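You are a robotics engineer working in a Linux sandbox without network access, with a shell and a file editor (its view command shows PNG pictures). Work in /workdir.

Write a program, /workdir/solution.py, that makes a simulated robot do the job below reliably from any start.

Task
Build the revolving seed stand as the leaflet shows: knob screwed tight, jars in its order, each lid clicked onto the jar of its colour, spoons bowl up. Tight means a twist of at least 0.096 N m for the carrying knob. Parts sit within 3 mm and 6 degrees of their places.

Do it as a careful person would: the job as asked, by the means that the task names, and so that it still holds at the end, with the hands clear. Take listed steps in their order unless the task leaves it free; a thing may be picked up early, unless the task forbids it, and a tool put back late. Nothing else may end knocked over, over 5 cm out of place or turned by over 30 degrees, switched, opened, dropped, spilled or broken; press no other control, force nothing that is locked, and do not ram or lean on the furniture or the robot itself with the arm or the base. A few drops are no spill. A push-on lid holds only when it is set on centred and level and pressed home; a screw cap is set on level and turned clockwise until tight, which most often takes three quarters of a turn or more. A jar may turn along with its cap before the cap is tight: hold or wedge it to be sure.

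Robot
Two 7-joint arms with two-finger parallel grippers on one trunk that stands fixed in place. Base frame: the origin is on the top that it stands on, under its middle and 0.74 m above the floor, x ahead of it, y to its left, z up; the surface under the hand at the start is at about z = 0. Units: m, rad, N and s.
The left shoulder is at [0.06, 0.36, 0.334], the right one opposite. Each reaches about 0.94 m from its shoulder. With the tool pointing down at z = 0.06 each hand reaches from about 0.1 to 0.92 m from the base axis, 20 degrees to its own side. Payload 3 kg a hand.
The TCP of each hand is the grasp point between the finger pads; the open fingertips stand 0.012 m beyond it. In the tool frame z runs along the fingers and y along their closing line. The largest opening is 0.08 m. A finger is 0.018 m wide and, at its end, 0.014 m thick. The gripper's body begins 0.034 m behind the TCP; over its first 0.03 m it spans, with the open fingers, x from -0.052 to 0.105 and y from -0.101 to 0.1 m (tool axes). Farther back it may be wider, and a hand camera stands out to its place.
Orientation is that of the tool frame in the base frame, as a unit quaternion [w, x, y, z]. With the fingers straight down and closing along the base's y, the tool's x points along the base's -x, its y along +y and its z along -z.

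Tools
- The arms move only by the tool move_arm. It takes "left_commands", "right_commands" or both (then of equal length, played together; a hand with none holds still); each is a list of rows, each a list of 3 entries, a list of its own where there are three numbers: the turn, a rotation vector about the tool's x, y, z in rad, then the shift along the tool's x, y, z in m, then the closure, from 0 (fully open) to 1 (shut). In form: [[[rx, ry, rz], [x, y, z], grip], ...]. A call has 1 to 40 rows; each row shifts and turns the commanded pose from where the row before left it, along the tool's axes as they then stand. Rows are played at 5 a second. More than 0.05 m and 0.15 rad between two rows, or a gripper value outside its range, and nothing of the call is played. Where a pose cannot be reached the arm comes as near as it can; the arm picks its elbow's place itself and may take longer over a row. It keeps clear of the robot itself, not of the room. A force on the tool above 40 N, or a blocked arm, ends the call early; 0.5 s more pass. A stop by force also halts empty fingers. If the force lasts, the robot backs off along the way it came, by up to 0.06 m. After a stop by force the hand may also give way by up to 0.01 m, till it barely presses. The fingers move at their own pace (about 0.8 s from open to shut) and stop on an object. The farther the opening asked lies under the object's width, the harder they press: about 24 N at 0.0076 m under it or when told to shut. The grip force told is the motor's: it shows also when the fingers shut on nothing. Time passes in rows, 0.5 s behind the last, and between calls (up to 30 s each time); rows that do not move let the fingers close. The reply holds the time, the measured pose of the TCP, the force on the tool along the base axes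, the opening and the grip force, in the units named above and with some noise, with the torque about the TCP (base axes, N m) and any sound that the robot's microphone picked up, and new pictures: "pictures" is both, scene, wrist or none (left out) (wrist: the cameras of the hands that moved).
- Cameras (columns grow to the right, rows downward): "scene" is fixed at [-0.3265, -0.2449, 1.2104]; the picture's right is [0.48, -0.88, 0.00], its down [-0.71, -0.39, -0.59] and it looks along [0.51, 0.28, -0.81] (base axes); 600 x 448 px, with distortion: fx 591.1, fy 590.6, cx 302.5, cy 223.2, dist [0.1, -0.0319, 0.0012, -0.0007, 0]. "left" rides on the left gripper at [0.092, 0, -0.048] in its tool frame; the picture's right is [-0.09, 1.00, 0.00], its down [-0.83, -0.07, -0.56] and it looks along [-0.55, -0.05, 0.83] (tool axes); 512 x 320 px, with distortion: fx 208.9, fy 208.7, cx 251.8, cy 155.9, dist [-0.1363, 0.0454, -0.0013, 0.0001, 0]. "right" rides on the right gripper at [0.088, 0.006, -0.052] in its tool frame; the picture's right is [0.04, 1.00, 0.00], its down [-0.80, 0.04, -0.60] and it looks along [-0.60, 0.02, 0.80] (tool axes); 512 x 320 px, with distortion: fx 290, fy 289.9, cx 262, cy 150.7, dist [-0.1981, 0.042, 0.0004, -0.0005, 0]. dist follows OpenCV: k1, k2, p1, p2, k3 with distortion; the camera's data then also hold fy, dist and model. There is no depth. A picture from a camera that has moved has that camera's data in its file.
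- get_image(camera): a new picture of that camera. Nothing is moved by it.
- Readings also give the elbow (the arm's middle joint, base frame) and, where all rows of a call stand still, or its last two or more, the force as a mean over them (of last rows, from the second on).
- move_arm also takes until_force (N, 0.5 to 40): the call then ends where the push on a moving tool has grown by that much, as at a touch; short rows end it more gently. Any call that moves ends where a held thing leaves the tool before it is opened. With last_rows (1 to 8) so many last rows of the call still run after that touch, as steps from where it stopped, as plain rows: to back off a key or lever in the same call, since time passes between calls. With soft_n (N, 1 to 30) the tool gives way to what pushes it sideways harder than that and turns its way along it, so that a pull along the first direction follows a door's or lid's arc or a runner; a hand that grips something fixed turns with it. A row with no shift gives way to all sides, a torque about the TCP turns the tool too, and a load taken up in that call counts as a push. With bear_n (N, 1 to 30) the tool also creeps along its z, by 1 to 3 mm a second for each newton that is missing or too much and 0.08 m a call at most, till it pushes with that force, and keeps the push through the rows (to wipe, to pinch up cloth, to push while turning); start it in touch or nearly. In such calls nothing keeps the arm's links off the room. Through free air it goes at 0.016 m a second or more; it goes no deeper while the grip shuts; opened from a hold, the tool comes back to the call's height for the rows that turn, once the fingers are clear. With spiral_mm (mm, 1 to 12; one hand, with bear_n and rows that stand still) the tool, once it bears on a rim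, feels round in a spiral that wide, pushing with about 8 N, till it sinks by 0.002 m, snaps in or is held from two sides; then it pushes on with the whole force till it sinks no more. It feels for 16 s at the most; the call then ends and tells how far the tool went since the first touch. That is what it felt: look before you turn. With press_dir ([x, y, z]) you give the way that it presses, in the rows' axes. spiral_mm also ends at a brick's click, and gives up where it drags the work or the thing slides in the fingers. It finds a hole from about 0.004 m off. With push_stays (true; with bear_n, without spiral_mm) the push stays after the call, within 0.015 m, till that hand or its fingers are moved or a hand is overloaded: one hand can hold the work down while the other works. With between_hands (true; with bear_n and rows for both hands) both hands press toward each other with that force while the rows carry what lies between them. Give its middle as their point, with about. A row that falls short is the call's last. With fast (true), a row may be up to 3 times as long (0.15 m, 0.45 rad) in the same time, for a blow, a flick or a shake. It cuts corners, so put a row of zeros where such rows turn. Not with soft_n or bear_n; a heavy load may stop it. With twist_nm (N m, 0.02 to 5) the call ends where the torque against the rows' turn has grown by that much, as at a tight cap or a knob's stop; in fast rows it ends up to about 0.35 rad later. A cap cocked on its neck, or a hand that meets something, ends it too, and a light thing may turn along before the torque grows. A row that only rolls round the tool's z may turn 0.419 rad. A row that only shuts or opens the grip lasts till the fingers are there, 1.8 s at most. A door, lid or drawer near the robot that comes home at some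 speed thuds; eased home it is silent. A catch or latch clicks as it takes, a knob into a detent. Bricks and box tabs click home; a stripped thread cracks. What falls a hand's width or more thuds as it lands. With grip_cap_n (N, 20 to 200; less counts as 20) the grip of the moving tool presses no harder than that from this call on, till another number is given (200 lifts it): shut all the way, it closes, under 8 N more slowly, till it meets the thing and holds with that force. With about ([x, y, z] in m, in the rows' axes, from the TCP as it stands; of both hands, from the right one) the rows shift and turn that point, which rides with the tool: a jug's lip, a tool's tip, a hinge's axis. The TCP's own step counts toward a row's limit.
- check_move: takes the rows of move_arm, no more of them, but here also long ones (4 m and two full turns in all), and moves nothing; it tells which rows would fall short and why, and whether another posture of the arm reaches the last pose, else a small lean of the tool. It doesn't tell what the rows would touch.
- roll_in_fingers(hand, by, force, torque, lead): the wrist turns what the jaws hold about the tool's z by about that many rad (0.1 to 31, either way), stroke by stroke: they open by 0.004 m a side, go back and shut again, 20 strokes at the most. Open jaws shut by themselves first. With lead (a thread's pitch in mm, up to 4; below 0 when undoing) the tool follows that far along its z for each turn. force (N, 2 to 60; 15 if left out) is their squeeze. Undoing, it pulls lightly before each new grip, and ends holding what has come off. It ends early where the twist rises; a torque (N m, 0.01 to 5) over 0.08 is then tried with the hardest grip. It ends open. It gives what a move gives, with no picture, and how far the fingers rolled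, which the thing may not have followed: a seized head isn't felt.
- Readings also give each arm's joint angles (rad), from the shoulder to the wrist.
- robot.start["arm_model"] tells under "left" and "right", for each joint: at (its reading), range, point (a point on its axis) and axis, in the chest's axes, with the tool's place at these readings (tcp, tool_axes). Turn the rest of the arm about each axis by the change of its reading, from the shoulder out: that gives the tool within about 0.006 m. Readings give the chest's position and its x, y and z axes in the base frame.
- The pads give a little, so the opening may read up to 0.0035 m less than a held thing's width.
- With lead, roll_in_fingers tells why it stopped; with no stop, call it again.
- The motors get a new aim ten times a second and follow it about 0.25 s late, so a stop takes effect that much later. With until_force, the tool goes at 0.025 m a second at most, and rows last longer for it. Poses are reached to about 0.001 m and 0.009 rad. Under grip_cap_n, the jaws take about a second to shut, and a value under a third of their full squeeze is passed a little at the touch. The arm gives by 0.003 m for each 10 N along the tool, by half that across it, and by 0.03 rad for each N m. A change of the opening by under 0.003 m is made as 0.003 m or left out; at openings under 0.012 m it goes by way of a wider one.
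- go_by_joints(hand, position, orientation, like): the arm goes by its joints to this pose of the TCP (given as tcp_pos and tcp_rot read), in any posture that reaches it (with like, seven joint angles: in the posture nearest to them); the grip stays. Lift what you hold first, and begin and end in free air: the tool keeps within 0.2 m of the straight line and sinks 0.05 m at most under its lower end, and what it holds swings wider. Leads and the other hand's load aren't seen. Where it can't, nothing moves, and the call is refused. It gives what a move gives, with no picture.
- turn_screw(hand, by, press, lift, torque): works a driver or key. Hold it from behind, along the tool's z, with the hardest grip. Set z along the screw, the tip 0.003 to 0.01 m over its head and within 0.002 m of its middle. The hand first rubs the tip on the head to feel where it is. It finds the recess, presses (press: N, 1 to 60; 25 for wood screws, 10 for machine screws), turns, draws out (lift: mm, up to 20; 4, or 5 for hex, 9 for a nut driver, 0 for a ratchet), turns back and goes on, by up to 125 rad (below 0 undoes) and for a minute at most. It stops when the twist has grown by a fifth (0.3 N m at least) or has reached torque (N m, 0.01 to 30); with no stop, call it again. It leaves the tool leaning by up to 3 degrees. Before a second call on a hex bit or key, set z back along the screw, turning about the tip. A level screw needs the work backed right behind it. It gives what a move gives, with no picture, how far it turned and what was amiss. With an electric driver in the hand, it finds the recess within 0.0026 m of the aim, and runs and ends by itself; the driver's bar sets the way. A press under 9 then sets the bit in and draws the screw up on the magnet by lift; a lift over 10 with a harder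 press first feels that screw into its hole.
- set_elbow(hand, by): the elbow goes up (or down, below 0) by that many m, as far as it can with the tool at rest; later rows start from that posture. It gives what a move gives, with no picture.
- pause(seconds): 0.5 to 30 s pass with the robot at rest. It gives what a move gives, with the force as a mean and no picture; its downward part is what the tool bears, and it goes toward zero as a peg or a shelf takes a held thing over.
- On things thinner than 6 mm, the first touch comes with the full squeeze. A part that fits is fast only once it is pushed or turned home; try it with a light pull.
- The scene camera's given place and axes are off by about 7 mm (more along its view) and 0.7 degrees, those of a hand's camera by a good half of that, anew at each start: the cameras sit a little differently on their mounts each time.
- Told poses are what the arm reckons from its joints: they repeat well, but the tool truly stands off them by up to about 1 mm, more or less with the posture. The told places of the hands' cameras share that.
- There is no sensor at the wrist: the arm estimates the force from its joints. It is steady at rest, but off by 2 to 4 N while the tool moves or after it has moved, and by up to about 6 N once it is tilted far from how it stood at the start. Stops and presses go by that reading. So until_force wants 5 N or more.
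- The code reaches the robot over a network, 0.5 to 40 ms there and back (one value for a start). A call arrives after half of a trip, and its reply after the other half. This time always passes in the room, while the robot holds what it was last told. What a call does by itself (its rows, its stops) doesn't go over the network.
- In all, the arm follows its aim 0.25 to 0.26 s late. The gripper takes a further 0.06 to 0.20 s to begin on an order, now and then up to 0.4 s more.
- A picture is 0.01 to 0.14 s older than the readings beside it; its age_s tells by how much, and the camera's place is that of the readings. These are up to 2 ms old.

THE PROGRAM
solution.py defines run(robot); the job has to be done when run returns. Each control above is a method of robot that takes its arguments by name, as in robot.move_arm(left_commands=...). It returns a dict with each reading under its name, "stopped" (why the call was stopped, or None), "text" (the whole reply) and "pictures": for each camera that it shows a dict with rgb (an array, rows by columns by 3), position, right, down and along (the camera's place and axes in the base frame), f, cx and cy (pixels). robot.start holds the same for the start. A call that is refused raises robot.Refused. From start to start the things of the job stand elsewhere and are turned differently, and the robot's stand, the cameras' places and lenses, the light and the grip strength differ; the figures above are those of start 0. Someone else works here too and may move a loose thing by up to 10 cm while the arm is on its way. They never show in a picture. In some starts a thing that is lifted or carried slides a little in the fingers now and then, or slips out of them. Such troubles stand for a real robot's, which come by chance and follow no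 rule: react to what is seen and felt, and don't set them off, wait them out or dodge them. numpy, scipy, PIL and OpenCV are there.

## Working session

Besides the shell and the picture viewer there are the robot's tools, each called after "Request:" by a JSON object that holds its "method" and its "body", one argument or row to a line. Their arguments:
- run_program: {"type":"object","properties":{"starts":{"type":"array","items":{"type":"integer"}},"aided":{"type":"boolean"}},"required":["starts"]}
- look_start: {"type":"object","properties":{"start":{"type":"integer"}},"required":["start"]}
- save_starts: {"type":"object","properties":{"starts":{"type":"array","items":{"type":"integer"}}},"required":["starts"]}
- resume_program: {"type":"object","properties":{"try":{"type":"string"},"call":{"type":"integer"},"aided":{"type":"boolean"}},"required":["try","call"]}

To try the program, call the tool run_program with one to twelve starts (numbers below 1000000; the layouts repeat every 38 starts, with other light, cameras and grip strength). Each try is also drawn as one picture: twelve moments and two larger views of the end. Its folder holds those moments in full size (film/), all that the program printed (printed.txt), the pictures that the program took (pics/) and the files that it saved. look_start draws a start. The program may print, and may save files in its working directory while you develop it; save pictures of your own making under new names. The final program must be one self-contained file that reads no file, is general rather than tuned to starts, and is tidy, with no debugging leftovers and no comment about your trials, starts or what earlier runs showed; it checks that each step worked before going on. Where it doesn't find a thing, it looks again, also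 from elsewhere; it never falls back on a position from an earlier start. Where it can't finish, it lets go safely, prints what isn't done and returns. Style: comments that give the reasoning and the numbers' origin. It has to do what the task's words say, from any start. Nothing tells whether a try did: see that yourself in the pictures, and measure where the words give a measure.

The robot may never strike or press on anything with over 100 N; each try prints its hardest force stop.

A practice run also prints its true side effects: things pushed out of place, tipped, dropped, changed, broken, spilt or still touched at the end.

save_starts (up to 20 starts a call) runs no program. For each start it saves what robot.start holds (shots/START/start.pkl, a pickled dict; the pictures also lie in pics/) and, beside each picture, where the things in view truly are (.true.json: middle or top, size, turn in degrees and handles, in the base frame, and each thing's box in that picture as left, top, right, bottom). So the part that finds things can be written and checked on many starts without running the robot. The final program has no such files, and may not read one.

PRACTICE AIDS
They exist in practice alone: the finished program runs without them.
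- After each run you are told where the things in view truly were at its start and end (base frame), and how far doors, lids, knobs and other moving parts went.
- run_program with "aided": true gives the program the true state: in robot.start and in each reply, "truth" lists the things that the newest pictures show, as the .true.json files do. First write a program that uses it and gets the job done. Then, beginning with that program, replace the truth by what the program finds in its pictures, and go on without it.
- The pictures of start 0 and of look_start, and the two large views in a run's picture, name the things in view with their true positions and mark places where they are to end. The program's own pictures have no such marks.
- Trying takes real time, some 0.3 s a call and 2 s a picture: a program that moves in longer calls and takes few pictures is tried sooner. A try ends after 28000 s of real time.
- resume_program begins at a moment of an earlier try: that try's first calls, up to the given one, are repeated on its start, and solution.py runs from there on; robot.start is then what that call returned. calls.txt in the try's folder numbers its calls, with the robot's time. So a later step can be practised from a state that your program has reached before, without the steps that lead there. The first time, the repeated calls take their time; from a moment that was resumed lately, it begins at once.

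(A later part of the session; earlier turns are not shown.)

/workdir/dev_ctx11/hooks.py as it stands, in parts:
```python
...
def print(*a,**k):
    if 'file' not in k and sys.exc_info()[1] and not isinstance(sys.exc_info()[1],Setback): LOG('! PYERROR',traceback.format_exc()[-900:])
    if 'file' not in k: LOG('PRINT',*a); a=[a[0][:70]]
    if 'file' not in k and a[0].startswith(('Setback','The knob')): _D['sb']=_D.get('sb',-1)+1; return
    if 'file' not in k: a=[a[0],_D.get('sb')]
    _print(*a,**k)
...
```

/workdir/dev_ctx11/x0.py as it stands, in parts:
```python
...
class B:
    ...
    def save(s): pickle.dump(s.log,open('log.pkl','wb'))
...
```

```bash
cd /workdir && cat dev/p2_room.py
```

```text
def outside(*excesses):
    """The distance from a body, given by how much each of its bounds is passed."""
    return np.sqrt(sum(np.maximum(excess, 0) ** 2 for excess in excesses))


class Room:
    """What stands where."""

    def __init__(self):
        self.shoulders = []
        self.foot, self.bearing, self.dish, self.sleeve, self.plate, self.knob = self.column = [
            Thing("foot", FOOT), Thing("bearing", BEARING), Thing("dish", DISH),
            Thing("sleeve", SLEEVE), Thing("plate", PLATE), Thing("knob", KNOB, axes=turn([0, np.pi / 2, 0]))]
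        self.jars = [Thing(name + " jar", JARS[name]) for name in COLOURS]
        self.lids = [Thing(name + " lid", LIDS[name]) for name in COLOURS]
        self.spoons = [Thing(f"spoon {number}", SPOON) for number in (1, 2, 3)]
        self.parts = self.column + self.jars + self.lids + self.spoons  # in the leaflet's order
        self.leaflet, self.wall = Thing("leaflet", LEAFLET), Thing("wall", WALL)
        self.block = Thing("spoon block", BLOCK)
        self.spread = np.zeros(len(AROUND))  # how far out parts have lain, in each direction
        self.built = []
        self.clockwise = None  # whether green, pink and yellow follow each other so, from above

    @property
    def next_part(self):
        return next((part for part in self.parts if part not in self.built), None)

    def solids(self, skip=()):
        return [part for part in self.parts if part.place is not None and part not in skip]

    @property
    def screens(self):
        """All that may hide an outline."""
        return self.solids() + [self.block] * (self.block.place is not None)

    def to_wall(self, points):
        return np.full(points.shape[:-1], np.inf) if self.wall.place is None else -self.wall.local(points)[..., 0]

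    def gap(self, points, skip=(), wary=True, allowance=0):
        """The distance from each point to the nearest thing, the table apart.

        Wary: more than a hand's reach beyond where the parts lie, other people's things may stand.
        The allowance is added for the robot's own parts, which it also keeps clear of by itself.
        """
        x, y, z = np.moveaxis(points, -1, 0)
        # The camera mast's foot, bracket and post, and the arms' bases.
        gaps = [outside(np.hypot(x, y) - 50, z - 70), outside(abs(x + 20) - 90, abs(y) - 25, abs(z - 95) - 25),
                outside(np.hypot(x + 0.23 * (z - 100), y) - 18)]
        gaps += [outside(np.hypot(x - x.clip(shoulder[0] - back, shoulder[0]), y - shoulder[1]) - radius, z - top)
                 for shoulder in self.shoulders for radius, top, back in ((86, 60, 75), (76, 150, 75), (76, 400, 0))]
        gaps = [np.min(gaps, axis=0) + allowance]
        if wary:
            gaps.append(outside(125 - (points @ AROUND.T - self.spread).max(-1), z - 125))
        gaps.append(self.to_wall(points))
        if self.leaflet.place is not None:
            ahead, left, _ = np.moveaxis(self.leaflet.local(points), -1, 0)
            gaps.append(outside(0.5 * (z - 44) - 0.866 * ahead - 5, abs(left - 125) - 218, z - 270))
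        if self.block.place is not None:
            along, across, _ = np.moveaxis(abs(self.block.local(points)), -1, 0)
            gaps += [outside(along - 77, across - 27, z - 7), outside(along - 72, across - 15, z - 32)]
        for thing in self.solids(skip):
            ahead, left, up = np.moveaxis(thing.local(points), -1, 0)
            under = 0 if thing.upright else -up  # the hand comes from above, so never under a thing
            out = np.hypot(ahead, left)
            gaps += [outside(inner - out, out - outer, up - top, under) for inner, outer, top in thing.shape.bulk]
        return np.min(gaps, axis=0)

    # -- the stand ----------------------------------------------------------------------------

    def spoke(self, part):
        """The direction from the spindle to the place of a jar, lid or spoon."""
        slot = (self.parts.index(part) - len(self.column)) % 3
        return self.plate.yaw + (-1 if self.clockwise else 1) * THIRDS[slot] + np.pi * (part in self.spoons)

    def seat(self, part):
        """Where a part's origin is to end."""
        if part in self.column:
            place = self.foot.along(SPINDLE_TOP)
        elif part in self.lids:
            place = self.jars[self.lids.index(part)].along(58)
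        else:
            ring = HOLE_RING if part in self.jars else SOCKET_RING
            place = self.plate.place + ring * heading(self.spoke(part))
        return at_height(place, part.handling.home)

    def is_started(self, part):
        """Whether it is on the spindle, in its hole or on its jar, if perhaps not all the way."""
        return (part is self.next_part and part.place is not None and apart(part.place, self.seat(part)) < 6
                and 10 < part.place[2] < part.handling.entry - 1.5)

    def is_home(self, part):
        """Within the task's 3 mm, counted from the foot, which shares the pictures' error. The seat centres it."""
        return part.place[2] - self.foot.place[2] < part.handling.home + 3 and part.tilt < np.radians(7)

    def see_on_seat(self, part, views):
        """Seek a part at home, and anywhere up to its seat's mouth; True if it is there.

        A spoon's stem fits at any height, so the higher place has to fit clearly better to count.
        """
        handling, found = part.handling, []
        others = [thing for thing in self.screens if thing is not part]
        for top, doubt in ((2, 0), (handling.entry - handling.home + 2, 0.2 if part.shape is SPOON else 0.03)):
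            trial = replace(part, place=self.seat(part), axes=turn(part.yaw * UP))
            search([trial], views, level_grid((0, 0), 4.5, 1.5)[:, :, None] + np.outer(np.arange(-2, top, 1.5), UP),
                   either_way(part.shape.period / 2, 0.07), others)
            fit([[trial]], views, ON_ITS_WAY, others)
            found.append((search([trial], views, others=others) - doubt, trial))
        agreement, trial = max(found, key=lambda sighting: sighting[0])
        # Round steel parts are much alike, and so are a hole's rim and a jar's band, but for their colour.
        if (agreement < SEEN + 0.1 * (part in self.column) or trial.place[2] < handling.home - 4
                or part in self.jars + self.lids and colour_match(trial, views) < 0.1):
            return False
        part.become(trial)
        return True

    def see_stand(self, views, reach=12):
        """Bring the stand up to date as a whole, then its plate and jars, which have play."""
        stand = [part for part in self.parts if part in self.built or self.is_started(part)]
        for part in stand[1:len(self.column)]:
            part.place = at_height(self.seat(part), part.place[2])
        search(stand, views, level_grid((0, 0), reach, 2), others=self.screens)
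        if self.plate in stand:
            search(stand, views, turns=either_way(THIRDS[1] / 2, 0.035), others=self.screens)
            # After a third of a turn the outline is the same; the jars' colours tell which third it is.
            third = max(map(turn, np.outer(THIRDS, UP)), key=lambda rotation: sum(
                colour_match(replace(part).move(0, rotation, self.foot.place), views)
                for part in stand if part in self.jars + self.lids) + 0.05 * np.trace(rotation))
            for part in stand:
                part.move(0, third, self.foot.place)
        fit([stand], views, ON_STAND, self.screens)
        if self.plate in stand:
            fit([[self.plate]], views, IN_SEAT, self.screens, reaches=(2, 1.5))
        jars = [[jar] + [lid] * (lid in self.built) for jar, lid in zip(self.jars, self.lids) if jar in self.built]
        if jars:
            fit(jars, views, IN_SEAT, self.screens, reaches=(3, 2, 1.5))
        for spoon in set(self.spoons) & set(self.built):
            spoon.place, spoon.axes = self.seat(spoon), turn(spoon.yaw * UP)
        return search(stand, views, others=self.screens)

    # -- finding ------------------------------------------------------------------------------

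    def find_stand(self, views):
        """The stand, where it was or else within reach of a push; and whether the next part is on it."""
        part, before = self.next_part, [replace(thing) for thing in self.built]
        if part is not None and (part.held_at is None or not self.see_on_seat(part, views)):
            part.place = None
        if self.see_stand(views) < SEEN + 0.1 and self.see_stand(views, reach=110) < SEEN:
            for thing, was in zip(self.built, before):
                thing.become(was)
            if self.built != [self.foot]:
                raise Setback("the stand wasn't found")
            self.built.clear()

    def find_leaflet(self, views):
        """The leaflet, by its three lids side by side; their order; and the wall behind it."""
        chart = np.prod([blurred(colour_map(views, colour, 44), 16) for colour in PRINTED], axis=0)
        tries = [replace(self.leaflet, place=place) for place in peaks(chart, 3, 50)]
        scores = [search([leaflet], views, level_grid((0, 0), 24, 4), either_way(0.9, 0.02)) for leaflet in tries]
        if max(scores, default=0) < SEEN:
            raise Setback("the leaflet wasn't found")
        self.leaflet = leaflet = tries[np.argmax(scores)]
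        fit([[leaflet]], views, ON_TABLE)
        # The lids are drawn 21.5 mm from the middle; each colour's direction is its weighted mean.
        ring = leaflet.place + (21.5 * AROUND[:, :2] @ SHEET + 44 * UP) @ leaflet.axes.T
        green, pink, yellow = (
            unit(sum(sample(view.likeness(colour, 0.5), view.project(ring))[:, 0] for view in views) @ AROUND)
            for colour in PRINTED)
        self.clockwise = np.cross(pink - green, yellow - green)[2] < 0
        # The leaflet's prop ends 170 mm behind it. Without a clear edge, the wall is taken to be there.
        self.wall.become(replace(leaflet, place=leaflet.place + leaflet.axes @ [170, 125, 0]))
        wall, away = replace(self.wall), leaflet.axes[:, 0]
        if search([wall], views, np.outer(np.arange(-20, 200, 3), away), either_way(0.35, 0.007)) > 0.2:
            self.wall = wall

    def on_the_table(self, thing, views, zone, tilt, lift, along):
        """Poses in which a thing may rest in this way: by colour, then by outline at the likeliest places."""
        shape, lying = thing.shape, 0 < tilt < np.pi
        z, radius = lift + along * np.cos(tilt), shape.patch[1]
        chart = colour_map(views, shape.colour, z, shape.leeway)
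        if lying or shape in (KNOB, SPOON):
            chart = blobs(chart, radius)
        else:
            chart = blurred(chart, radius / 2) * ring_map(views, z, radius)
        level = z if shape is SPOON else 0  # at which nothing else can be where it is
        skip = [thing, *self.built[1:]] if level < 20 else [thing]  # the stand's dish overhangs its foot
        chart *= zone & (self.gap(TABLE + level * UP, skip, wary=False) > 0.4 * radius)
        turns = either_way(np.pi / 2 if lying else shape.period / 2, min(8 / max(radius, along * lying), 0.3))
        shifts = level_grid((0, 0), max(12, radius * lying), 2)  # a lying part's colour may peak at either end
        for place, yaw in itertools.product(peaks(chart, 4, radius + 10, 0.02), (0, np.pi)[:1 + lying]):
            if near := [view for view in views if view.shows(place + z * UP)]:
                axes = turn(yaw * UP) @ turn([0, tilt, 0])
                trial = replace(thing, place=at_height(place - along * axes[:, 2], lift), axes=axes)
                search([trial], near, shifts, turns, pivot=place)
                fit([[trial]], near, freedom_of(trial), reaches=(3, 2))
                if self.gap(at_height(trial.along(along), level), skip, wary=False) > 0:
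                    yield trial

    def on_other_things(self, thing, views, zone):
        """Poses in which a thing may lie propped, within 150 mm of where it fell."""
        shape, heights = thing.shape, np.arange(5, 130, 10)
        if shape is SPOON:  # brass is much like the yellow of a lid and of its seeds
            brassy = {*self.spoons, self.jars[2], self.lids[2]} & set(self.solids([thing]))
            views = [view.without(brassy) for view in views]
        zone = zone & (np.linalg.norm((TABLE - thing.held_at)[..., :2], axis=2) < 150)
        charts = np.zeros((len(heights), *zone.shape))
        for chart, z in zip(charts, heights):
            gap = self.gap(TABLE[zone] + z * UP, [thing], wary=False)
            colour = blobs(colour_map(views, shape.colour, z, shape.leeway), shape.patch[1])
            chart[zone] = colour[zone] * (gap > 0) * (gap < max(shape.patch) + 10)
        centres = [at_height(place, heights[charts[:, (TABLE == place).all(2)].argmax()])
                   for place in peaks(charts.max(0), 3, shape.patch[1] + 10, 0.02)]
        for centre in centres + [at_height(thing.held_at, 40)] * (shape.colour is STEEL):  # steel has little colour
            near = [view for view in views if view.shows(centre)]
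            for trial in slanted_fits(thing, near, centre) if len(near) > 1 else ():
                if thing in self.lids and not faces_right(trial, near):
                    trial.move(0, turn(np.pi * trial.axes[:, 1]), trial.middle)
                touches = self.gap(trial.surface, [thing], wary=False).min() < 3 + 0.35 * shape.radius
                if trial.propped and touches and trial.surface[:, 2].min() > -5:
                    yield trial

    def sightings(self, thing, views, trials):
        """Those trial poses that the pictures bear out, with scores. A propped one has more freedom, so counts less."""
        for trial in trials:
            agreement = search([trial], views, others=[other for other in self.screens if other is not thing])
            match = colour_match(trial, views) if thing not in self.lids or faces_right(trial, views) else 0
            if agreement > SEEN and match > 0.1:
                yield agreement * np.sqrt(match) * (0.85 if trial.propped else 1), trial

    def find(self, thing, views, zone=True):
        """Seek a loose thing in a zone of the table; on its other faces too, if it has tumbled or doesn't show."""
        found = []
        for rest in thing.rests:
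            found += self.sightings(thing, views, self.on_the_table(thing, views, zone, *rest))
            if found and not thing.tumbled:
                break
            thing.tumbled = True
        if thing.tumbled and thing.held_at is not None:
            found += self.sightings(thing, views, self.on_other_things(thing, views, zone))
        thing.place = None
        if found:
            thing.become(max(found, key=lambda sighting: sighting[0])[1])

    def find_all(self, views, arms=()):
        """Find every loose part. The plain ones come first: they rule out places for the others,
        and with arms they serve to set those arms' cameras right for the fine ones."""
        def find_each(things):
            for thing in things:
                if thing.place is None:
                    self.find(thing, views)

        for part in self.parts:
            if part in self.solids(self.built) and not self.is_started(part):
                part.place, part.tumbled = None, part.tumbled or part.propped
        find_each([*self.lids, *self.jars, self.foot])
        if arms:
            fit([[thing] for thing in self.solids(self.built[1:]) + [self.leaflet]], views, ON_TABLE, self.screens,
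                arms, reaches=(8, 6, 4, 3, 2))
        find_each([self.plate, self.dish, *self.spoons])
        standing = [spoon.place for spoon in self.solids(self.built) if spoon in self.spoons and spoon.upright]
        if len(standing) == 3:
            a, b = max(itertools.combinations(standing, 2), key=lambda pair: apart(*pair))
            self.block.place = at_height((a + b) / 2, 0)
            self.block.axes = turn(np.arctan2(*(b - a)[1::-1]) * UP)
        find_each([self.knob, self.sleeve, self.bearing])
        self.spread = np.max([self.spread] + [AROUND @ part.middle for part in self.solids()], axis=0)
```

```bash
cd /workdir && ls runs/057_start95/pics; python3 -c "
from PIL import Image
import glob
fs=sorted(glob.glob('runs/057_start95/pics/*.png'))[-3:]
print(fs)
ims=[Image.open(f) for f in fs]
W=Image.new('RGB',(1112,640))
for im,f in zip(ims,fs):
    W.paste(im,(0,0) if 'scene' in f else (600,0) if 'left' in f else (600,320))
W.save('/tmp/s.png')"
```

```text
866_scene.json
866_scene.png
867_left.json
867_left.png
868_right.json
868_right.png
['runs/057_start95/pics/866_scene.png', 'runs/057_start95/pics/867_left.png', 'runs/057_start95/pics/868_right.png']
```

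View /tmp/s.png

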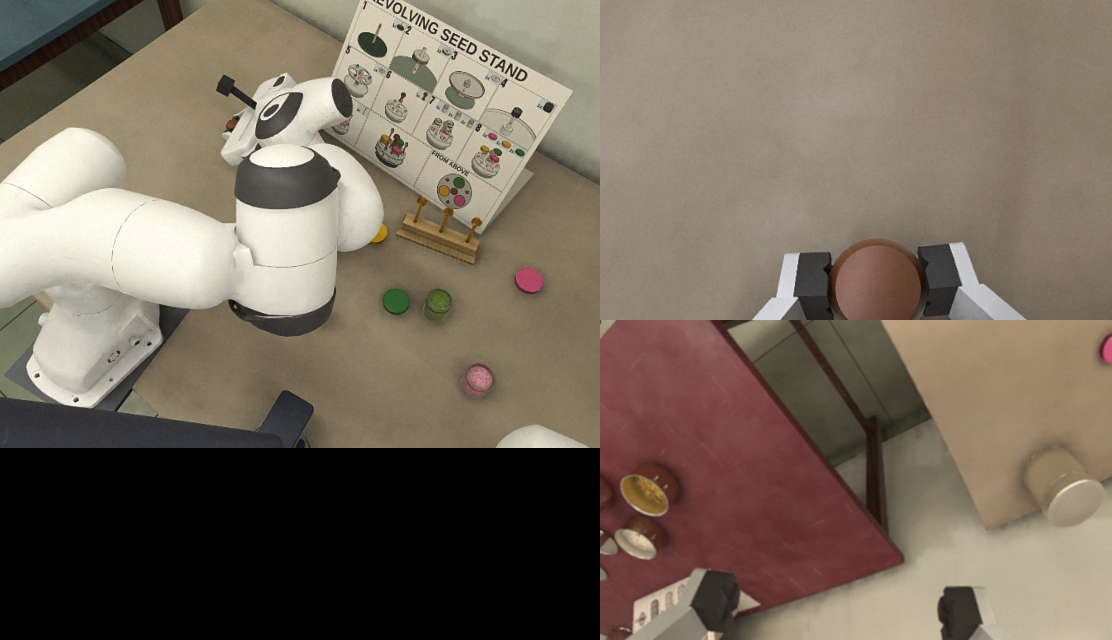

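```bash
cd /workdir && cp solution_055.py solution.py && cat dev/hooks.py | head -80; ls v; grep -c . /dev/null; grep leant runs/*/log.txt | cut -c1-160 | awk -F: '{print $1}' | uniq -c
```

```text
# ======================= development hooks (not part of the final program) =======================
import sys,pickle,time,traceback,functools
np.set_printoptions(precision=2,suppress=True,linewidth=250)
_D=dict(n=0,pics=[],truth={},clock=0,depth=0,B=None)
def LOG(*a):
    with open('log.txt','a') as f: print(f"{_D['n']:4d} {_D['clock']:6.1f}"+' '*_D['depth'],*a,file=f)
_print=print
def print(*a,**k):
    if 'file' not in k and sys.exc_info()[1] and not isinstance(sys.exc_info()[1],Setback): LOG('! PYERROR',traceback.format_exc()[-900:])
    if 'file' not in k: LOG('PRINT',*a); a=[a[0][:70]]
    if 'file' not in k and a[0].startswith(('Setback','The knob')): _D['sb']=_D.get('sb',-1)+1; return
    if 'file' not in k: a=[a[0],_D.get('sb')]
    _print(*a,**k)
_NAMES={'iron stand foot':'foot','thrust bearing':'bearing','turning dish':'dish','spacer sleeve':'sleeve','jar plate':'plate','carrying knob':'knob','seed spoon':'spoon','steel canister lid':'canister'}
def _tn(n): return _NAMES.get(n,n.replace('seed ','').replace('jar lid','lid'))
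def _cmp(t):
    if t.place is None: return f'{t.name}:None'
    T=_D['truth'].get('spoon' if t.shape is SPOON else t.name); s=f'{t.name}{t.place.round(1)}t{np.degrees(t.tilt):.1f}'
    if not T: return s
    u=min(T,key=lambda u:apart(np.array(u['centre'])*1000,t.middle)); e=t.middle+_D['arm'].table*UP-np.array(u['centre'])*1000
    return s+f" err{e.round(1)}T{u['tilt']}"
class _Robot:
    def __init__(s,r): s.r=r; s.start=r.start; s.Refused=r.Refused
    def __getattr__(s,name):
        def call(**k):
            r=getattr(s.r,name)(**k); _D['n']+=1; _D['clock']=r.get('clock',_D['clock'])
            if name=='get_image':
                g={}
                for t in r.get('truth') or []: g.setdefault(_tn(t['name']),[]).append(t)
                _D['truth'].update(g); _D['last']=r.get('truth')
            if name=='check_move' and 'short' in r['text']: LOG('check',r['text'][:260].replace('\n',' '))
            if name=='go_by_joints': LOG('! go_by_joints',k['hand'],_D['B'].arms[k['hand']=='right'].joints,r['text'][:100])
            if name=='move_arm':
                h='left' if 'left_commands' in k else 'right'; o={a:b for a,b in k.items() if 'commands' not in a and a!='press_dir'}
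                x=' | '.join(l[:200] for l in r['text'].split('\n') if not l.startswith(('stops so far','clock','left_','right_','chest','left joints','right joints'))).replace("the force on the tool changed by as much as was asked; the commanded pose now lies on the row's line, as far along as the tool got",'touch')
                LOG('.',h[0],len(k[h+'_commands']),o or '',(np.array(r[h+'_tcp_pos'])*1000).round(1),'F',np.array(r[h+'_contact_force']).round(0),'M',r[h+'_ft_torque'][2],'w',round(r[h+'_gripper_width']*1000,1),r[h+'_gripper_force'],x)
            return r
        return call
def _wrap(cls,name,after=None,before=None):
    f=getattr(cls,name)
    @functools.wraps(f)
    def g(self,*a,**k):
        if before: LOG('>',name,before(self,*a,**k))
        _D['depth']+=1
        try: r=f(self,*a,**k)
        except Setback as e:
            if not getattr(e,'told',0): e.told=1; LOG('!',name,e,'score',_D.get('score'),_D.get('who'))
            raise
        finally: _D['depth']-=1
        if after: LOG('<',name,after(self,r,*a,**k))
        return r
    setattr(cls,name,g)
_search=search
def search(g,*a,**k):
    r=_search(g,*a,**k); _D['score']=round(float(r),2)
    if len(g[-1].shape.profile): _D['who']=_cmp(g[-1])
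    return r
_view=Arm.view
def _v(a):
    _D['arm']=a; v=_view(a); p=dict(v.picture); rm=a.room
    p.update(hand=a.side,tcp=a.tcp+a.table*UP,axes=a.axes,w=a.width,truth=_D.get('last'),n=_D['n'],mount=a.mount,table=a.table,load=a.load and a.load.name,built=[t.name for t in rm.built],flags={t.name:(t.tumbled,t.held_at) for t in rm.parts},cw=rm.clockwise,spread=rm.spread,things={t.name:(t.place,t.axes) for t in rm.parts+[rm.leaflet,rm.wall,rm.block]})
    _D['pics'].append(p); LOG('. pic',len(_D['pics'])-1); return v
Arm.view=_v
_wrap(Room,'find_leaflet',lambda s,r,v:(s.leaflet.place,round(np.degrees(s.leaflet.yaw)),s.clockwise,'wall',s.leaflet.local(s.wall.place),round(np.degrees(s.wall.yaw)),_D['score']))
_wrap(Room,'find_all',lambda s,r,*a:' '.join(c for c in (_cmp(t) for t in s.parts) if 'err' not in c or max(abs(float(x)) for x in c.split('err[')[1].split(']')[0].split()[:2])>4))
_wrap(Room,'see_stand',lambda s,r,*a,**k:f'{r:.2f} '+_cmp(s.foot)+(f' plate yaw {np.degrees(s.plate.yaw):.1f} t{np.degrees(s.plate.tilt):.1f} {s.plate.place-s.foot.place}' if s.plate in s.built else ''))
_wrap(Builder,'calibrate',lambda s,r,a:(a.side,round(a.table,2),a.mount*[1,1,1,1e3,1e3,1e3]),lambda s,a:a.mount*[1,1,1,1e3,1e3,1e3])
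_wrap(Builder,'see_part',lambda s,r,p,v:f"{_D['score']} "+_cmp(p))
_wrap(Builder,'see_load',lambda s,r,a,v:f"{_D['score']} {a.in_hand.place} {a.in_hand.axes[:,2]} "+_cmp(a.load),lambda s,a,v:f'{a.in_hand.place} {a.in_hand.axes[:,2]}')
_wrap(Builder,'take',None,lambda s,w:f'=== {w.part.name} {w.arm.side} {w.pick.round(1)} -> {w.drop.round(1)} seat={w.to_seat}')
_wrap(Room,'see_on_seat',lambda s,r,*a:f"{r} {_D['score']} {_D['who']}")
_wrap(Builder,'start',lambda s,r,w:f'miss {(w.part.place-s.room.seat(w.part)).round(1)}')
for _n in ('lower','click','screw'): _wrap(Builder,_n,lambda s,r,a,p:f'felt {p.place[2]-p.handling.home:.1f}')
_wrap(Builder,'drag',None,lambda s,w:f'=== DRAG {w.part.name} {w.arm.side} {w.pick.round(1)} -> {w.drop.round(1)}')
_wrap(Builder,'carry_stand',None,lambda s,w:f'=== STAND {w.part.name} {w.arm.side} {w.pick.round(1)} -> {w.drop.round(1)}')
_wrap(Builder,'see_tumbled',lambda s,r,p:_cmp(p))
for _n in ('inspect','approach','set_down','advance','drive_home','survey'): _wrap(Builder,_n)
_sight=Room.sightings
def _s(s,t,v,tr):
a.png
b.png
ba0.py
cal15.npy
cam.py
ck.sh
col.py
cols.pkl
crop.py
drops.py
ends.py
ev.sh
fi.py
geo.py
kin.py
kn.py
last.sh
lay.py
lg.sh
mast.py
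mont.py
moved.py
off.py
sb.sh
show.py
slides.py
sp.py
state.py
sv.py
t.py
t_all.py
t_askew.py
t_cal.py
t_col.py
t_find.py
t_fine.py
t_j6.py
t_load.py
t_load2.py
t_load3.py
t_mc.py
t_part.py
t_plan.py
t_post.py
t_seat.py
t_sight.py
t_survey.py
t_tip.py
t_tw.py
t_x.py
tries.py
trueslide.py
truth.py
ts.sh
wall.py
zerr.py
0
      8 runs/025_start1/log.txt
      2 runs/045_start11/log.txt
      4 runs/045_start9/log.txt
      1 runs/052_start71/log.txt
     10 runs/053_start66/log.txt
      1 runs/053_start78/log.txt
      4 runs/054_start78/log.txt
```

```bash
cd /workdir && cat dev/p5_job.py
```

```text
# ---------------------------------------------------------------------------------------------
# The job
# ---------------------------------------------------------------------------------------------

TOUCH = 7  # N; the force reading wanders by up to 4 N in a move
HOME = 1.8  # a part this near to its seat's height is home; the task allows 3 mm
PITCH = 1.25  # of the spindle's M8 thread
# A spoon that has slid down in the fingers looks swung toward the camera, so its tries go farthest that way.
SPOON_TRIES = [*np.outer([0, 4, 8, 12], heading(np.pi)), *3 * heading(np.radians([0, 60, -60, 120, -120])),
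               *np.outer([16, -6], heading(np.pi))]
MOST_ATTEMPTS, MOST_STEPS = 30, 100


class Builder:
    def __init__(self, robot):
        self.room = Room()
        self.arms = [Arm(robot, side, self.room) for side in ("left", "right")]
        self.planner = Planner(self.room, self.arms)
        self.way = None  # the way of the part that is in hand
        self.clicked = []  # the lids that were heard to snap on
        self.finished = False

    # -- looking ------------------------------------------------------------------------------

    def sweep_views(self, stations, radius=280):
        """Pictures from high up, with the hands drawn in; stations are (swing toward the middle, lean)."""
        views = []
        for arm, other in itertools.permutations(self.arms):
            other.park()
            arm.opening = 20  # nearly shut, the fingers hide least
            for swing, lean in stations:
                with suppress(NoWay):
                    arm.travel(arm.from_polar(radius, -swing * arm.outward, 380, 0, lean))
                    views.append(arm.view())
        return views

    def survey(self, attempt):
        """Find everything anew, from other places at each attempt, and from more if something is missing."""
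        room, off, views = self.room, (0, 0.15, -0.15)[attempt % 3], []
        if room.leaflet.place is None:
            # Until the wall is known, the hands only rise, draw in and stay upright.
            for arm in self.arms:
                start = arm.polar(arm.pose)
                arm.play(arm.sweep([start, at_height(start, 390), np.r_[280, start[1], 390, start[3:]]], 40))
            views += self.sweep_views([(0.8 + off, 0), (0.3 + off, 0), (-0.3, 0)])
            room.find_leaflet(views)
        for radius in (280, 450):
            upright = [(0.5 - off, 0.1), (-0.5, 0.3)] * (not views or radius > 280)
            views += self.sweep_views([(1.35 + off, 0.45), (0.75 + off, 0.45), (0.1 + off, 0.45), *upright], radius)
            if room.built:
                room.find_stand(views)
            room.find_all(views, [arm for arm in self.arms if not arm.calibrated])
            if room.solids() == room.parts:
                break

    def calibrate(self, arm):
        """Feel the table's height, then set the camera right on the foot and what lies about it."""
        room = self.room
        arm.setup_cost += 10  # should this fail, the other arm is preferred
        for spot in self.planner.free_spots(replace(room.sleeve, place=room.foot.place)):
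            poses = arm.poses(at_height(spot, 12), ANY_YAW, 0)
            cost, pose = best_pose(arm, poses, arm.rate(poses, 20), ask=True)
            if np.isfinite(cost):
                break
        else:
            raise Setback("there is no bare spot at which to feel the table")
        arm.opening = 20
        arm.travel(hover(pose))
        if arm.sink(arm.aim[2] - pose[2] - 14, TOUCH) or not arm.sink(30, TOUCH, step=1.2):
            raise Setback("the table isn't where it was seen")
        error = arm.tcp[2] - 12  # the fingertips stand 12 mm beyond the TCP
        arm.table, arm.aim = arm.table + error, arm.aim - error * UP
        arm.line(hover(pose))
        arm.opening, views = 80, []
        # An error of the mount turns with the hand, while the things stay: that tells them apart.
        for place, (yaw, z) in itertools.product((room.foot.place, spot),
                                                 ((-1.6, 170), (0, 230), (1.6, 170), (3.0, 200), (0, 150))):
            with suppress(NoWay):
                if len(views) < 5:
                    arm.travel(arm.poses(at_height(place, z), [arm.kin.bearing(place) + yaw], 0)[0])
                    views.append(arm.view())
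        if len(views) < 3:
            raise Setback(f"the {arm.side} camera has too few views to be set right")
        column = [thing for thing in room.column if thing in room.built or thing is room.foot]
        groups = [column] + [[thing] for thing in room.solids([*room.built, room.foot, *room.spoons])]
        fit(groups, views, ON_TABLE, room.screens, [arm], reaches=(10, 8, 5, 3, 2, 1.5, 1.5))
        arm.calibrated, arm.setup_cost = True, 0

    def views_from(self, arm, pose, aside):
        """Pictures from both sides of a pose, which see round whatever hides the middle."""
        views = []
        for side in (1, -1):
            with suppress(NoWay):
                arm.travel(pose + np.r_[side * aside * heading(pose[3] + np.pi / 2), 0, 0], margin=8)
                views.append(arm.view())
        arm.travel(pose)
        return views if len(views) == 2 else views + [arm.view()]

    def close_views(self, place, arms=()):
        arm, pose = self.planner.lookout(place, arms or self.arms)
        if not arm.calibrated:
            self.calibrate(arm)
        arm.opening = 80
        return self.views_from(arm, pose, 50)

    def see_stand(self, views):
        if self.room.see_stand(views) < SEEN:
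            raise Setback("the stand isn't where it was")

    def see_tumbled(self, part):
        """Which face a small thing lies on shows only from close by."""
        with suppress(NoWay):
            views = self.close_views(raised(part.middle, 110))
            self.room.find(part, views, np.linalg.norm((TABLE - part.middle)[..., :2], axis=2) < 75)
        if part.place is None:
            raise Setback(f"the {part.name} isn't where it seemed to be")
        part.tumbled = False

    def see_part(self, part, views):
        before = replace(part)
        turns = either_way(0.3, 0.05) if part.lying else either_way(part.shape.period / 2, 0.1)
        search([part], views, level_grid((0, 0), 9, 1.5), turns, self.room.screens, part.middle)
        fit([[part]], views, freedom_of(part), self.room.screens)
        if search([part], views, others=self.room.screens) < SEEN:
            part.become(before)
            part.tumbled = True
            raise Setback(f"the {part.name} isn't where it was")

    def see_load(self, arm, earlier_views):
        """Look whether the part has slid or swung in the fingers.

        One picture tells its pose less well than the grip did, so another pose has to fit far better to count.
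        """
        part, view, axes, found = arm.load, arm.view(), turn(arm.pose[3] * UP), []
        if part.shape is SPOON:  # the outline of its stem looks the same however it sits
            if earlier_views and arm.pose[4] < 0.5 and view.shows(part.place):  # leaning more, it sees it end on
                arm.hold(part.move(0, turn(swing_of(part, arm.tcp, [*earlier_views, view])), arm.tcp))
            return
        others = [thing for thing in self.room.screens if thing is not part]
        if len(view.outline([part], others)[0]) < 0.6 * len(view.outline([part])[0]):
            return  # it is behind the knob
        for aside, slide, swing, doubt in ((0, 0, 0, 0), (1, 9, 0, 0.25), (3, 9, 0.5, 0.35)):
            trial = replace(part)
            search([trial], [view], either_way(aside, 1, axes[:, 0])[:, None] + either_way(slide, 1),
                   either_way(swing, 0.04, axes[:, 1]), others, arm.tcp)
            fit([[Thing("grip", Shape(), arm.tcp, axes), trial]], [view], IN_HAND, others, reaches=(6, 4, 3, 2, 1.5))
            found.append((search([trial], [view], others=others) - doubt, doubt, trial))
        agreement, doubt, trial = max(found, key=lambda sighting: sighting[0])
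        if doubt and agreement > 0.2:
            part.become(trial)
            arm.hold(part)

    # -- taking and leaving -------------------------------------------------------------------

    def take(self, way):
        arm, part = way.arm, way.part
        arm.opening = min(way.width + way.spare, 80)
        before, views = replace(part), self.views_from(arm, hover(way.pick), 35)
        if not all(view.shows(part.middle) for view in views):  # a finger is in the way
            views.append(arm.view())
        self.see_part(part, views)
        moved = part.place + part.axes @ before.local(way.pick[:3])
        way.pick[:3] = at_height(moved, max(moved[2], lowest_tcp(way.pick[4])) if before.propped else way.pick[2])
        way.pick[3] += wrap(part.yaw - before.yaw) * part.lying
        above = raised(way.pick, 4) if way.pick[2] < lowest_tcp(way.pick[4]) - 1 else way.pick
        arm.line(raised(hover(above), -8))
        if arm.sink(arm.aim[2] - above[2], TOUCH) and arm.tcp[2] > above[2] + 1.5:
            raise Setback(f"the hand met something on its way to the {part.name}")
        arm.settle(above[:3])
        if above is not way.pick:  # the pads reach under the stem's middle only with the tips on the table
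            arm.sink(10, TOUCH, step=1.2)
        arm.grip(0)
        # Only to put it elsewhere, any hold will do: end to end, or with a pad in a jar's mouth.
        narrowest = way.width if way.to_seat else min(part.handling.width, part.shape.height)
        if not narrowest - 3 < arm.width < way.width + 3:
            part.tumbled = True
            raise Setback(f"the fingers missed the {part.name}")
        if np.isfinite(way.upright):  # the pads have centred it and set it square to themselves
            closing, axis, pinched = arm.axes[:, 1], part.axes[:, 2], part.along(part.local(arm.tcp)[2])
            part.move(closing * (closing @ (arm.tcp - pinched)),
                      turn(np.cross(closing, axis) * (closing @ axis)), pinched)
        arm.hold(part)
        arm.heard = ""

    @staticmethod
    def lift(arm):
        arm.line(raised(arm.pose, 35), 6)

    def let_go(self, arm, by):
        arm.load = None
        arm.grip(np.clip(max(arm.width, self.way.width) + by, 21, 80))  # a spoon's 18 mm bowl has to pass
        arm.line(hover(arm.pose), 12)

    def set_down(self, arm, pose):
        part, above = arm.load, hover(pose)
        arm.travel(above)
        arm.settle(above[:3])
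        if not arm.sink(above[2] - pose[2] - 5, TOUCH):
            arm.sink(min(10, arm.aim[2] + 1.5 - lowest_tcp(pose[4])), TOUCH, step=1.5)
        self.let_go(arm, WIDE)
        part.come_to_rest().tumbled = True

    def drag(self, way):
        arm, part = way.arm, way.part
        arm.opening = 1
        arm.travel(hover(way.pick))
        if not arm.sink(arm.aim[2] - way.pick[2] - 8, TOUCH) and not arm.sink(20, TOUCH, step=1.2):
            raise Setback(f"the fingers didn't meet the {part.name}")
        part.move(way.drop[:3] - way.pick[:3], np.eye(3), 0).tumbled = True
        arm.line(at_height(way.drop, arm.aim[2]), 4, pushing=True, bear_n=7, press_dir=arm.downward)
        arm.line(hover(arm.pose))

    def carry_stand(self, way):
        """Move the stand just clear of the table. Its 20 N draw the hand down by 6 of the 10 mm that it rises."""
        arm, room = way.arm, self.room
        arm.opening = way.width + WIDE
        self.see_stand(self.views_from(arm, hover(way.pick), 35))
        pick = np.r_[room.foot.place[:2], way.pick[2:]]
        arm.line(hover(pick))
        if arm.sink(arm.aim[2] - pick[2], TOUCH):
            raise Setback("the hand met something on its way to the stand")
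        arm.grip(0)
        arm.line(raised(pick, 10), 3, pushing=True)
        arm.line(raised(way.drop, 10), 5, pushing=True)
        arm.line(way.drop, 2, pushing=True)
        for part in room.built:
            part.move(way.drop[:3] - pick[:3], np.eye(3), 0)
        self.let_go(arm, WIDE)
        self.see_stand(self.views_from(arm, arm.pose, 35))

    # -- fitting ------------------------------------------------------------------------------

    def approach(self, way):
        """Carry a part to over its seat, and look at both."""
        arm, part, room = way.arm, way.part, self.room
        top = max(thing.along(thing.shape.height)[2] for thing in room.built)
        above, seat = raised(way.drop, top + 12 - part.handling.home), room.seat(part)
        if views := not way.blind and self.views_from(arm, above, 50):
            self.see_stand(views)
        if apart(seat, room.seat(part)) > 6:
            cost, way.drop = self.planner.seating(arm, part, way.drop[4], arm.in_hand.place)
            if np.isinf(cost):
                raise Setback(f"the {part.name}'s seat has moved out of reach")
        arm.travel(at_height(way.drop, above[2]))
        self.see_load(arm, views)

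    @staticmethod
    def align(arm, part, mouth, aside):
        """Hold a part upright, 3 mm over a point or a little aside. It may touch early, if it has slid unseen."""
        # Lean the hand by as much as the part has swung in the fingers. A spoon's tip is aside only by such a swing.
        axis, mouth = part.axes[:, 2] + aside / part.handling.grip * (part.shape is SPOON), mouth + aside
        pose = arm.pose + np.r_[0, 0, 0, 0, np.cross(axis, UP) @ arm.axes[:, 1]]
        pose[:3] = mouth - tool_axes(pose) @ arm.in_hand.place
        if not arm.line(raised(pose, 3), 4, until_force=TOUCH):
            arm.settle(mouth + 3 * UP, arm.in_hand.place)
        elif part.place[2] > mouth[2] + (30 if part.shape is SPOON else 12):  # farther than it can slide
            raise Setback(f"the {part.name} met something over its seat")

    def start(self, way):
        """Get a part well into its seat. If it lands on the rim, it feels round for the hole. A spoon would only
        swing in the fingers, so that is lifted and tried aside instead."""
        arm, part, handling, spoon = way.arm, way.part, way.part.handling, way.part.shape is SPOON
        # A spoon beside its socket stands on the plate, 13 mm lower; a cocked jar gets about 6 mm in.
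        well_in = handling.entry - (24 if spoon else 12 if part in self.room.jars else 1.5)
        for aside in SPOON_TRIES if spoon else [0 * UP, *2.5 * AROUND[::24]]:
            self.approach(way)
            self.align(arm, part, at_height(self.room.seat(part), handling.entry), turn(arm.pose[3] * UP) @ aside)
            arm.sink(part.place[2] - well_in + 4.5, TOUCH, step=1.2)
            if not spoon and part.place[2] > well_in:
                arm.rest(10, bear_n=7, spiral_mm=4, press_dir=arm.downward)
            if part.place[2] < well_in and self.room.is_started(part):
                return
            self.draw_out(arm, part)
        raise Setback(f"the {part.name} didn't go in")

    @staticmethod
    def draw_out(arm, part):
        arm.line(at_height(arm.pose, arm.tcp[2] + part.handling.entry + 12 - part.place[2]), 5)

    def lower(self, arm, part):
        """Take a part down to its seat."""
        home = part.handling.home
        if part.place[2] > home + 6:
            arm.sink(part.place[2] - home - 4, 10, step=3)
        if not arm.sink(part.place[2] - home + 6, TOUCH, step=1.2):
            self.draw_out(arm, part)
            raise Setback(f"there is nothing under the {part.name}")
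        if part is self.room.bearing:
            # It takes so hard a push that it may slide up in the fingers, until their tips are down at the
            # foot, 2.5 mm lower than they should be. They then take it again, higher up.
            for again in (True, True, False):
                if self.work_down(arm, part, home - 2.5) or not again:
                    break
                arm.grip(arm.width + NARROW)
                arm.line(raised(arm.pose, 6))
                arm.grip(0)
        elif part in self.room.column:
            self.work_down(arm, part, home + 0.5)

    @staticmethod
    def work_down(arm, ring, goal):
        """Push a tight ring down to a height, turning it to and fro; True if it stops short of that."""
        yaw, stuck = arm.pose[3], 0
        for side in [1, -1] * 30:
            before = ring.place[2]
            if before < goal or stuck == 2:
                break
            # The arm gives 0.3 to 0.5 mm for each newton. The push grows to 30 N, but to 22 N near the seat.
            force = 22 if before < ring.handling.home + HOME else 30
            z = max(arm.aim[2] - np.clip(0.3 * (force - arm.push), -1, 3), arm.tcp[2] - 15)
            jolted = arm.line(np.r_[arm.aim[:2], z, yaw + side * SWING, arm.pose[4]], pushing=True)
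            stuck = stuck + 1 if ring.place[2] > before - 0.3 and (jolted or arm.push > force - 8) else 0
        arm.line(np.r_[arm.aim[:2], arm.tcp[2], yaw, arm.pose[4]], pushing=True)
        return stuck == 2

    def click(self, arm, lid):
        """Press a lid on, a few newtons harder at each step, until it is heard to snap; that takes up to 25 N."""
        jolted = False
        while "snap" not in arm.heard and lid not in self.clicked:
            if jolted or arm.push > 33 or arm.tcp[2] - arm.aim[2] > 20 or lid.place[2] < lid.handling.home - 8:
                self.draw_out(arm, lid)
                lid.tumbled = True
                raise Setback(f"the {lid.name} didn't click")
            jolted = arm.line(raised(arm.pose, -1.5), pushing=True)
        self.clicked.append(lid)
        arm.line(at_height(arm.pose, arm.tcp[2] + lid.handling.home - lid.place[2]), 3)

    def screw(self, arm, knob):
        """Turn the knob down stroke by stroke, until it bears a twist well over the 0.096 N m asked.

        The torque reading jumps by up to 0.2 N m while the arm moves, so a stop alone proves nothing.
        The twist is taken at rest, as what the reading loses when the fingers open, and it has to show twice.
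        """
        handling, yaw, proofs = knob.handling, arm.pose[3], 0
        to_go = knob.place[2] - handling.home
        arm.grip(0, grip_cap_n=20)  # the pads then slip before the thread is harmed
        for _ in range(40):  # the thread takes 6 turns; the rest is for it to catch
            goal = np.r_[arm.aim[:2], arm.tcp[2] - 1, yaw - STROKE, 0]
            if to_go > 4.5:  # until the thread has surely caught, it is pressed on: 2 mm of the arm's give are 7 N
                arm.line(raised(goal, -1), pushing=True)
            elif arm.line(goal, pushing=True, twist_nm=0.2):
                arm.line(arm.pose - [0, 0, 0, 0.12, 0], pushing=True)
            turned = yaw - arm.pose[3]
            to_go = max(to_go - PITCH * turned / (2 * np.pi), 0)
            loaded, head = arm.twist, at_height(arm.tcp, handling.home + handling.grip + to_go)
            arm.load = None
            arm.grip(handling.width + NARROW)
            twist = abs(loaded - arm.twist)
            proofs = proofs + (twist > 0.13) if turned < 0.4 * STROKE else 0
            knob.place = at_height(knob.place, handling.home + to_go)
            if proofs == 2:
                arm.rest(grip_cap_n=200)
                print(f"The knob is tight: it bore {twist:.2f} N m.")
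                return
            arm.line(np.r_[head, yaw, 0])
            arm.settle(head)
            arm.grip(0)
            if abs(arm.width - handling.width) > 3:
                raise Setback("the knob has left the spindle")
            arm.hold(knob)
        raise Setback("the knob doesn't get tight")

    def drive_home(self, arm, part):
        room = self.room
        (self.screw if part is room.knob else self.click if part in room.lids else self.lower)(arm, part)
        self.let_go(arm, NARROW)
        views = self.close_views(at_height(room.seat(part), max(arm.aim[2], 140)), [arm])
        part.tumbled = not room.see_on_seat(part, views)
        if part.tumbled:
            raise Setback(f"the {part.name} isn't seen on the stand")
        self.see_stand(views)
        if not room.is_home(part):
            raise Setback(f"the {part.name} isn't home")
        if part in room.column:
            part.place, part.axes = room.seat(part), turn(part.yaw * UP)
        room.built.append(part)

    # -- the steps ----------------------------------------------------------------------------

    def carry_out(self, ways):
        for way in ways:
            arm, part = way.arm, way.part
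            if not arm.calibrated:
                self.calibrate(arm)
                return  # all places have shifted a little, so the step is planned anew
            if not way.twisted or arm.twist_over(way.pick) and (way := self.planner.to_any_spot(way)):
                break
            arm.park()
        else:
            for arm in self.arms:
                arm.failed_poses.clear()
            raise Setback(f"no hand can go on with the {self.room.next_part.name}")
        self.way = way
        if part in self.room.built or not way.width:
            (self.carry_stand if way.width else self.drag)(way)
            return
        # The dish and the plate hide the stand, and a spoon from the table turns the camera off it.
        way.blind = way.to_seat and (part.shape in (DISH, PLATE) or part.lying)
        if way.blind:
            self.see_stand(self.close_views(self.room.foot.place + (165 if part.lying else 130) * UP, [arm]))
        failed_before = arm.failed_poses
        arm.failed_poses = [*failed_before, way.pick]  # until it has worked
        self.take(way)
        if way.to_seat:
            if not self.room.is_started(part):
                self.lift(arm)
                self.start(way)
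            self.drive_home(arm, part)
        else:
            arm.failed_poses.append(way.drop)
            self.lift(arm)
            self.set_down(arm, way.drop)
        arm.failed_poses = failed_before

    def inspect(self):
        """A last look at what has been put into the stand; anything amiss is to be done again."""
        room = self.room
        views = self.close_views(room.foot.place + 170 * UP)
        self.see_stand(views)
        for part in room.lids + room.spoons:
            if not (room.see_on_seat(part, views) and room.is_home(part)):
                room.built.remove(part)
                raise Setback(f"the {part.name} has left its place")
        self.finished = True

    def advance(self):
        """Do the next thing that the leaflet's next step needs."""
        room, planner, part = self.room, self.planner, self.room.next_part
        for arm in self.arms:
            arm.park()
        if part is None:
            self.inspect()
        elif part.place is None:
            raise Setback(f"the {part.name} wasn't found")
        elif tumbled := [other for other in room.solids(room.built) if other.tumbled and not room.is_started(other)]:
            self.see_tumbled(tumbled[0])
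        elif part is not room.foot:
            self.carry_out(planner.in_seat(part) if room.is_started(part) else planner.ways(part))
        elif not planner.site_is_good():
            self.carry_out(planner.ways(part, next_up=False))
        elif crowding := [other for other in room.parts[3:] if planner.is_in_the_way(other)]:
            self.carry_out(planner.ways(crowding[0], next_up=False))
        else:
            room.built.append(part)

    def withdraw(self):
        """Empty the hands safely and lift them."""
        for arm in self.arms:
            if arm.load is not None and not self.room.is_started(arm.load):
                arm.load.tumbled = True
                with suppress(Setback):
                    arm.line(raised(arm.pose, 30), 6)
                    self.set_down(arm, self.way.pick)
            if arm.opening == 0:
                self.let_go(arm, NARROW)
            if arm.twisted:
                arm.park()
            elif arm.aim[2] < 180 and arm.pose[4] <= STEEP:
                with suppress(Setback):
                    arm.line(at_height(arm.pose, 180))
            arm.opening = 80

    def build(self, troubles):
        steps = iter(range(MOST_STEPS, 0, -1))
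        for attempt in range(MOST_ATTEMPTS):
            try:
                self.withdraw()
                self.survey(attempt)
                while not self.finished and next(steps, 0):
                    self.advance()
                return
            except troubles as trouble:
                print(f"Setback: {trouble}.")


def run(robot):
    # A reckoning that a hidden or missing thing upsets is met like any setback: by looking again.
    troubles = (Setback, robot.Refused, ValueError, TypeError, LookupError, cv2.error)
    builder = Builder(robot)
    builder.build(troubles)
    for last_move in (builder.withdraw, *(arm.park for arm in builder.arms)):
        with suppress(*troubles):
            last_move()
    left = [part.name for part in builder.room.parts if part not in builder.room.built]
    print("Not done: " + ", ".join(left) if left else "The stand is built.")
```

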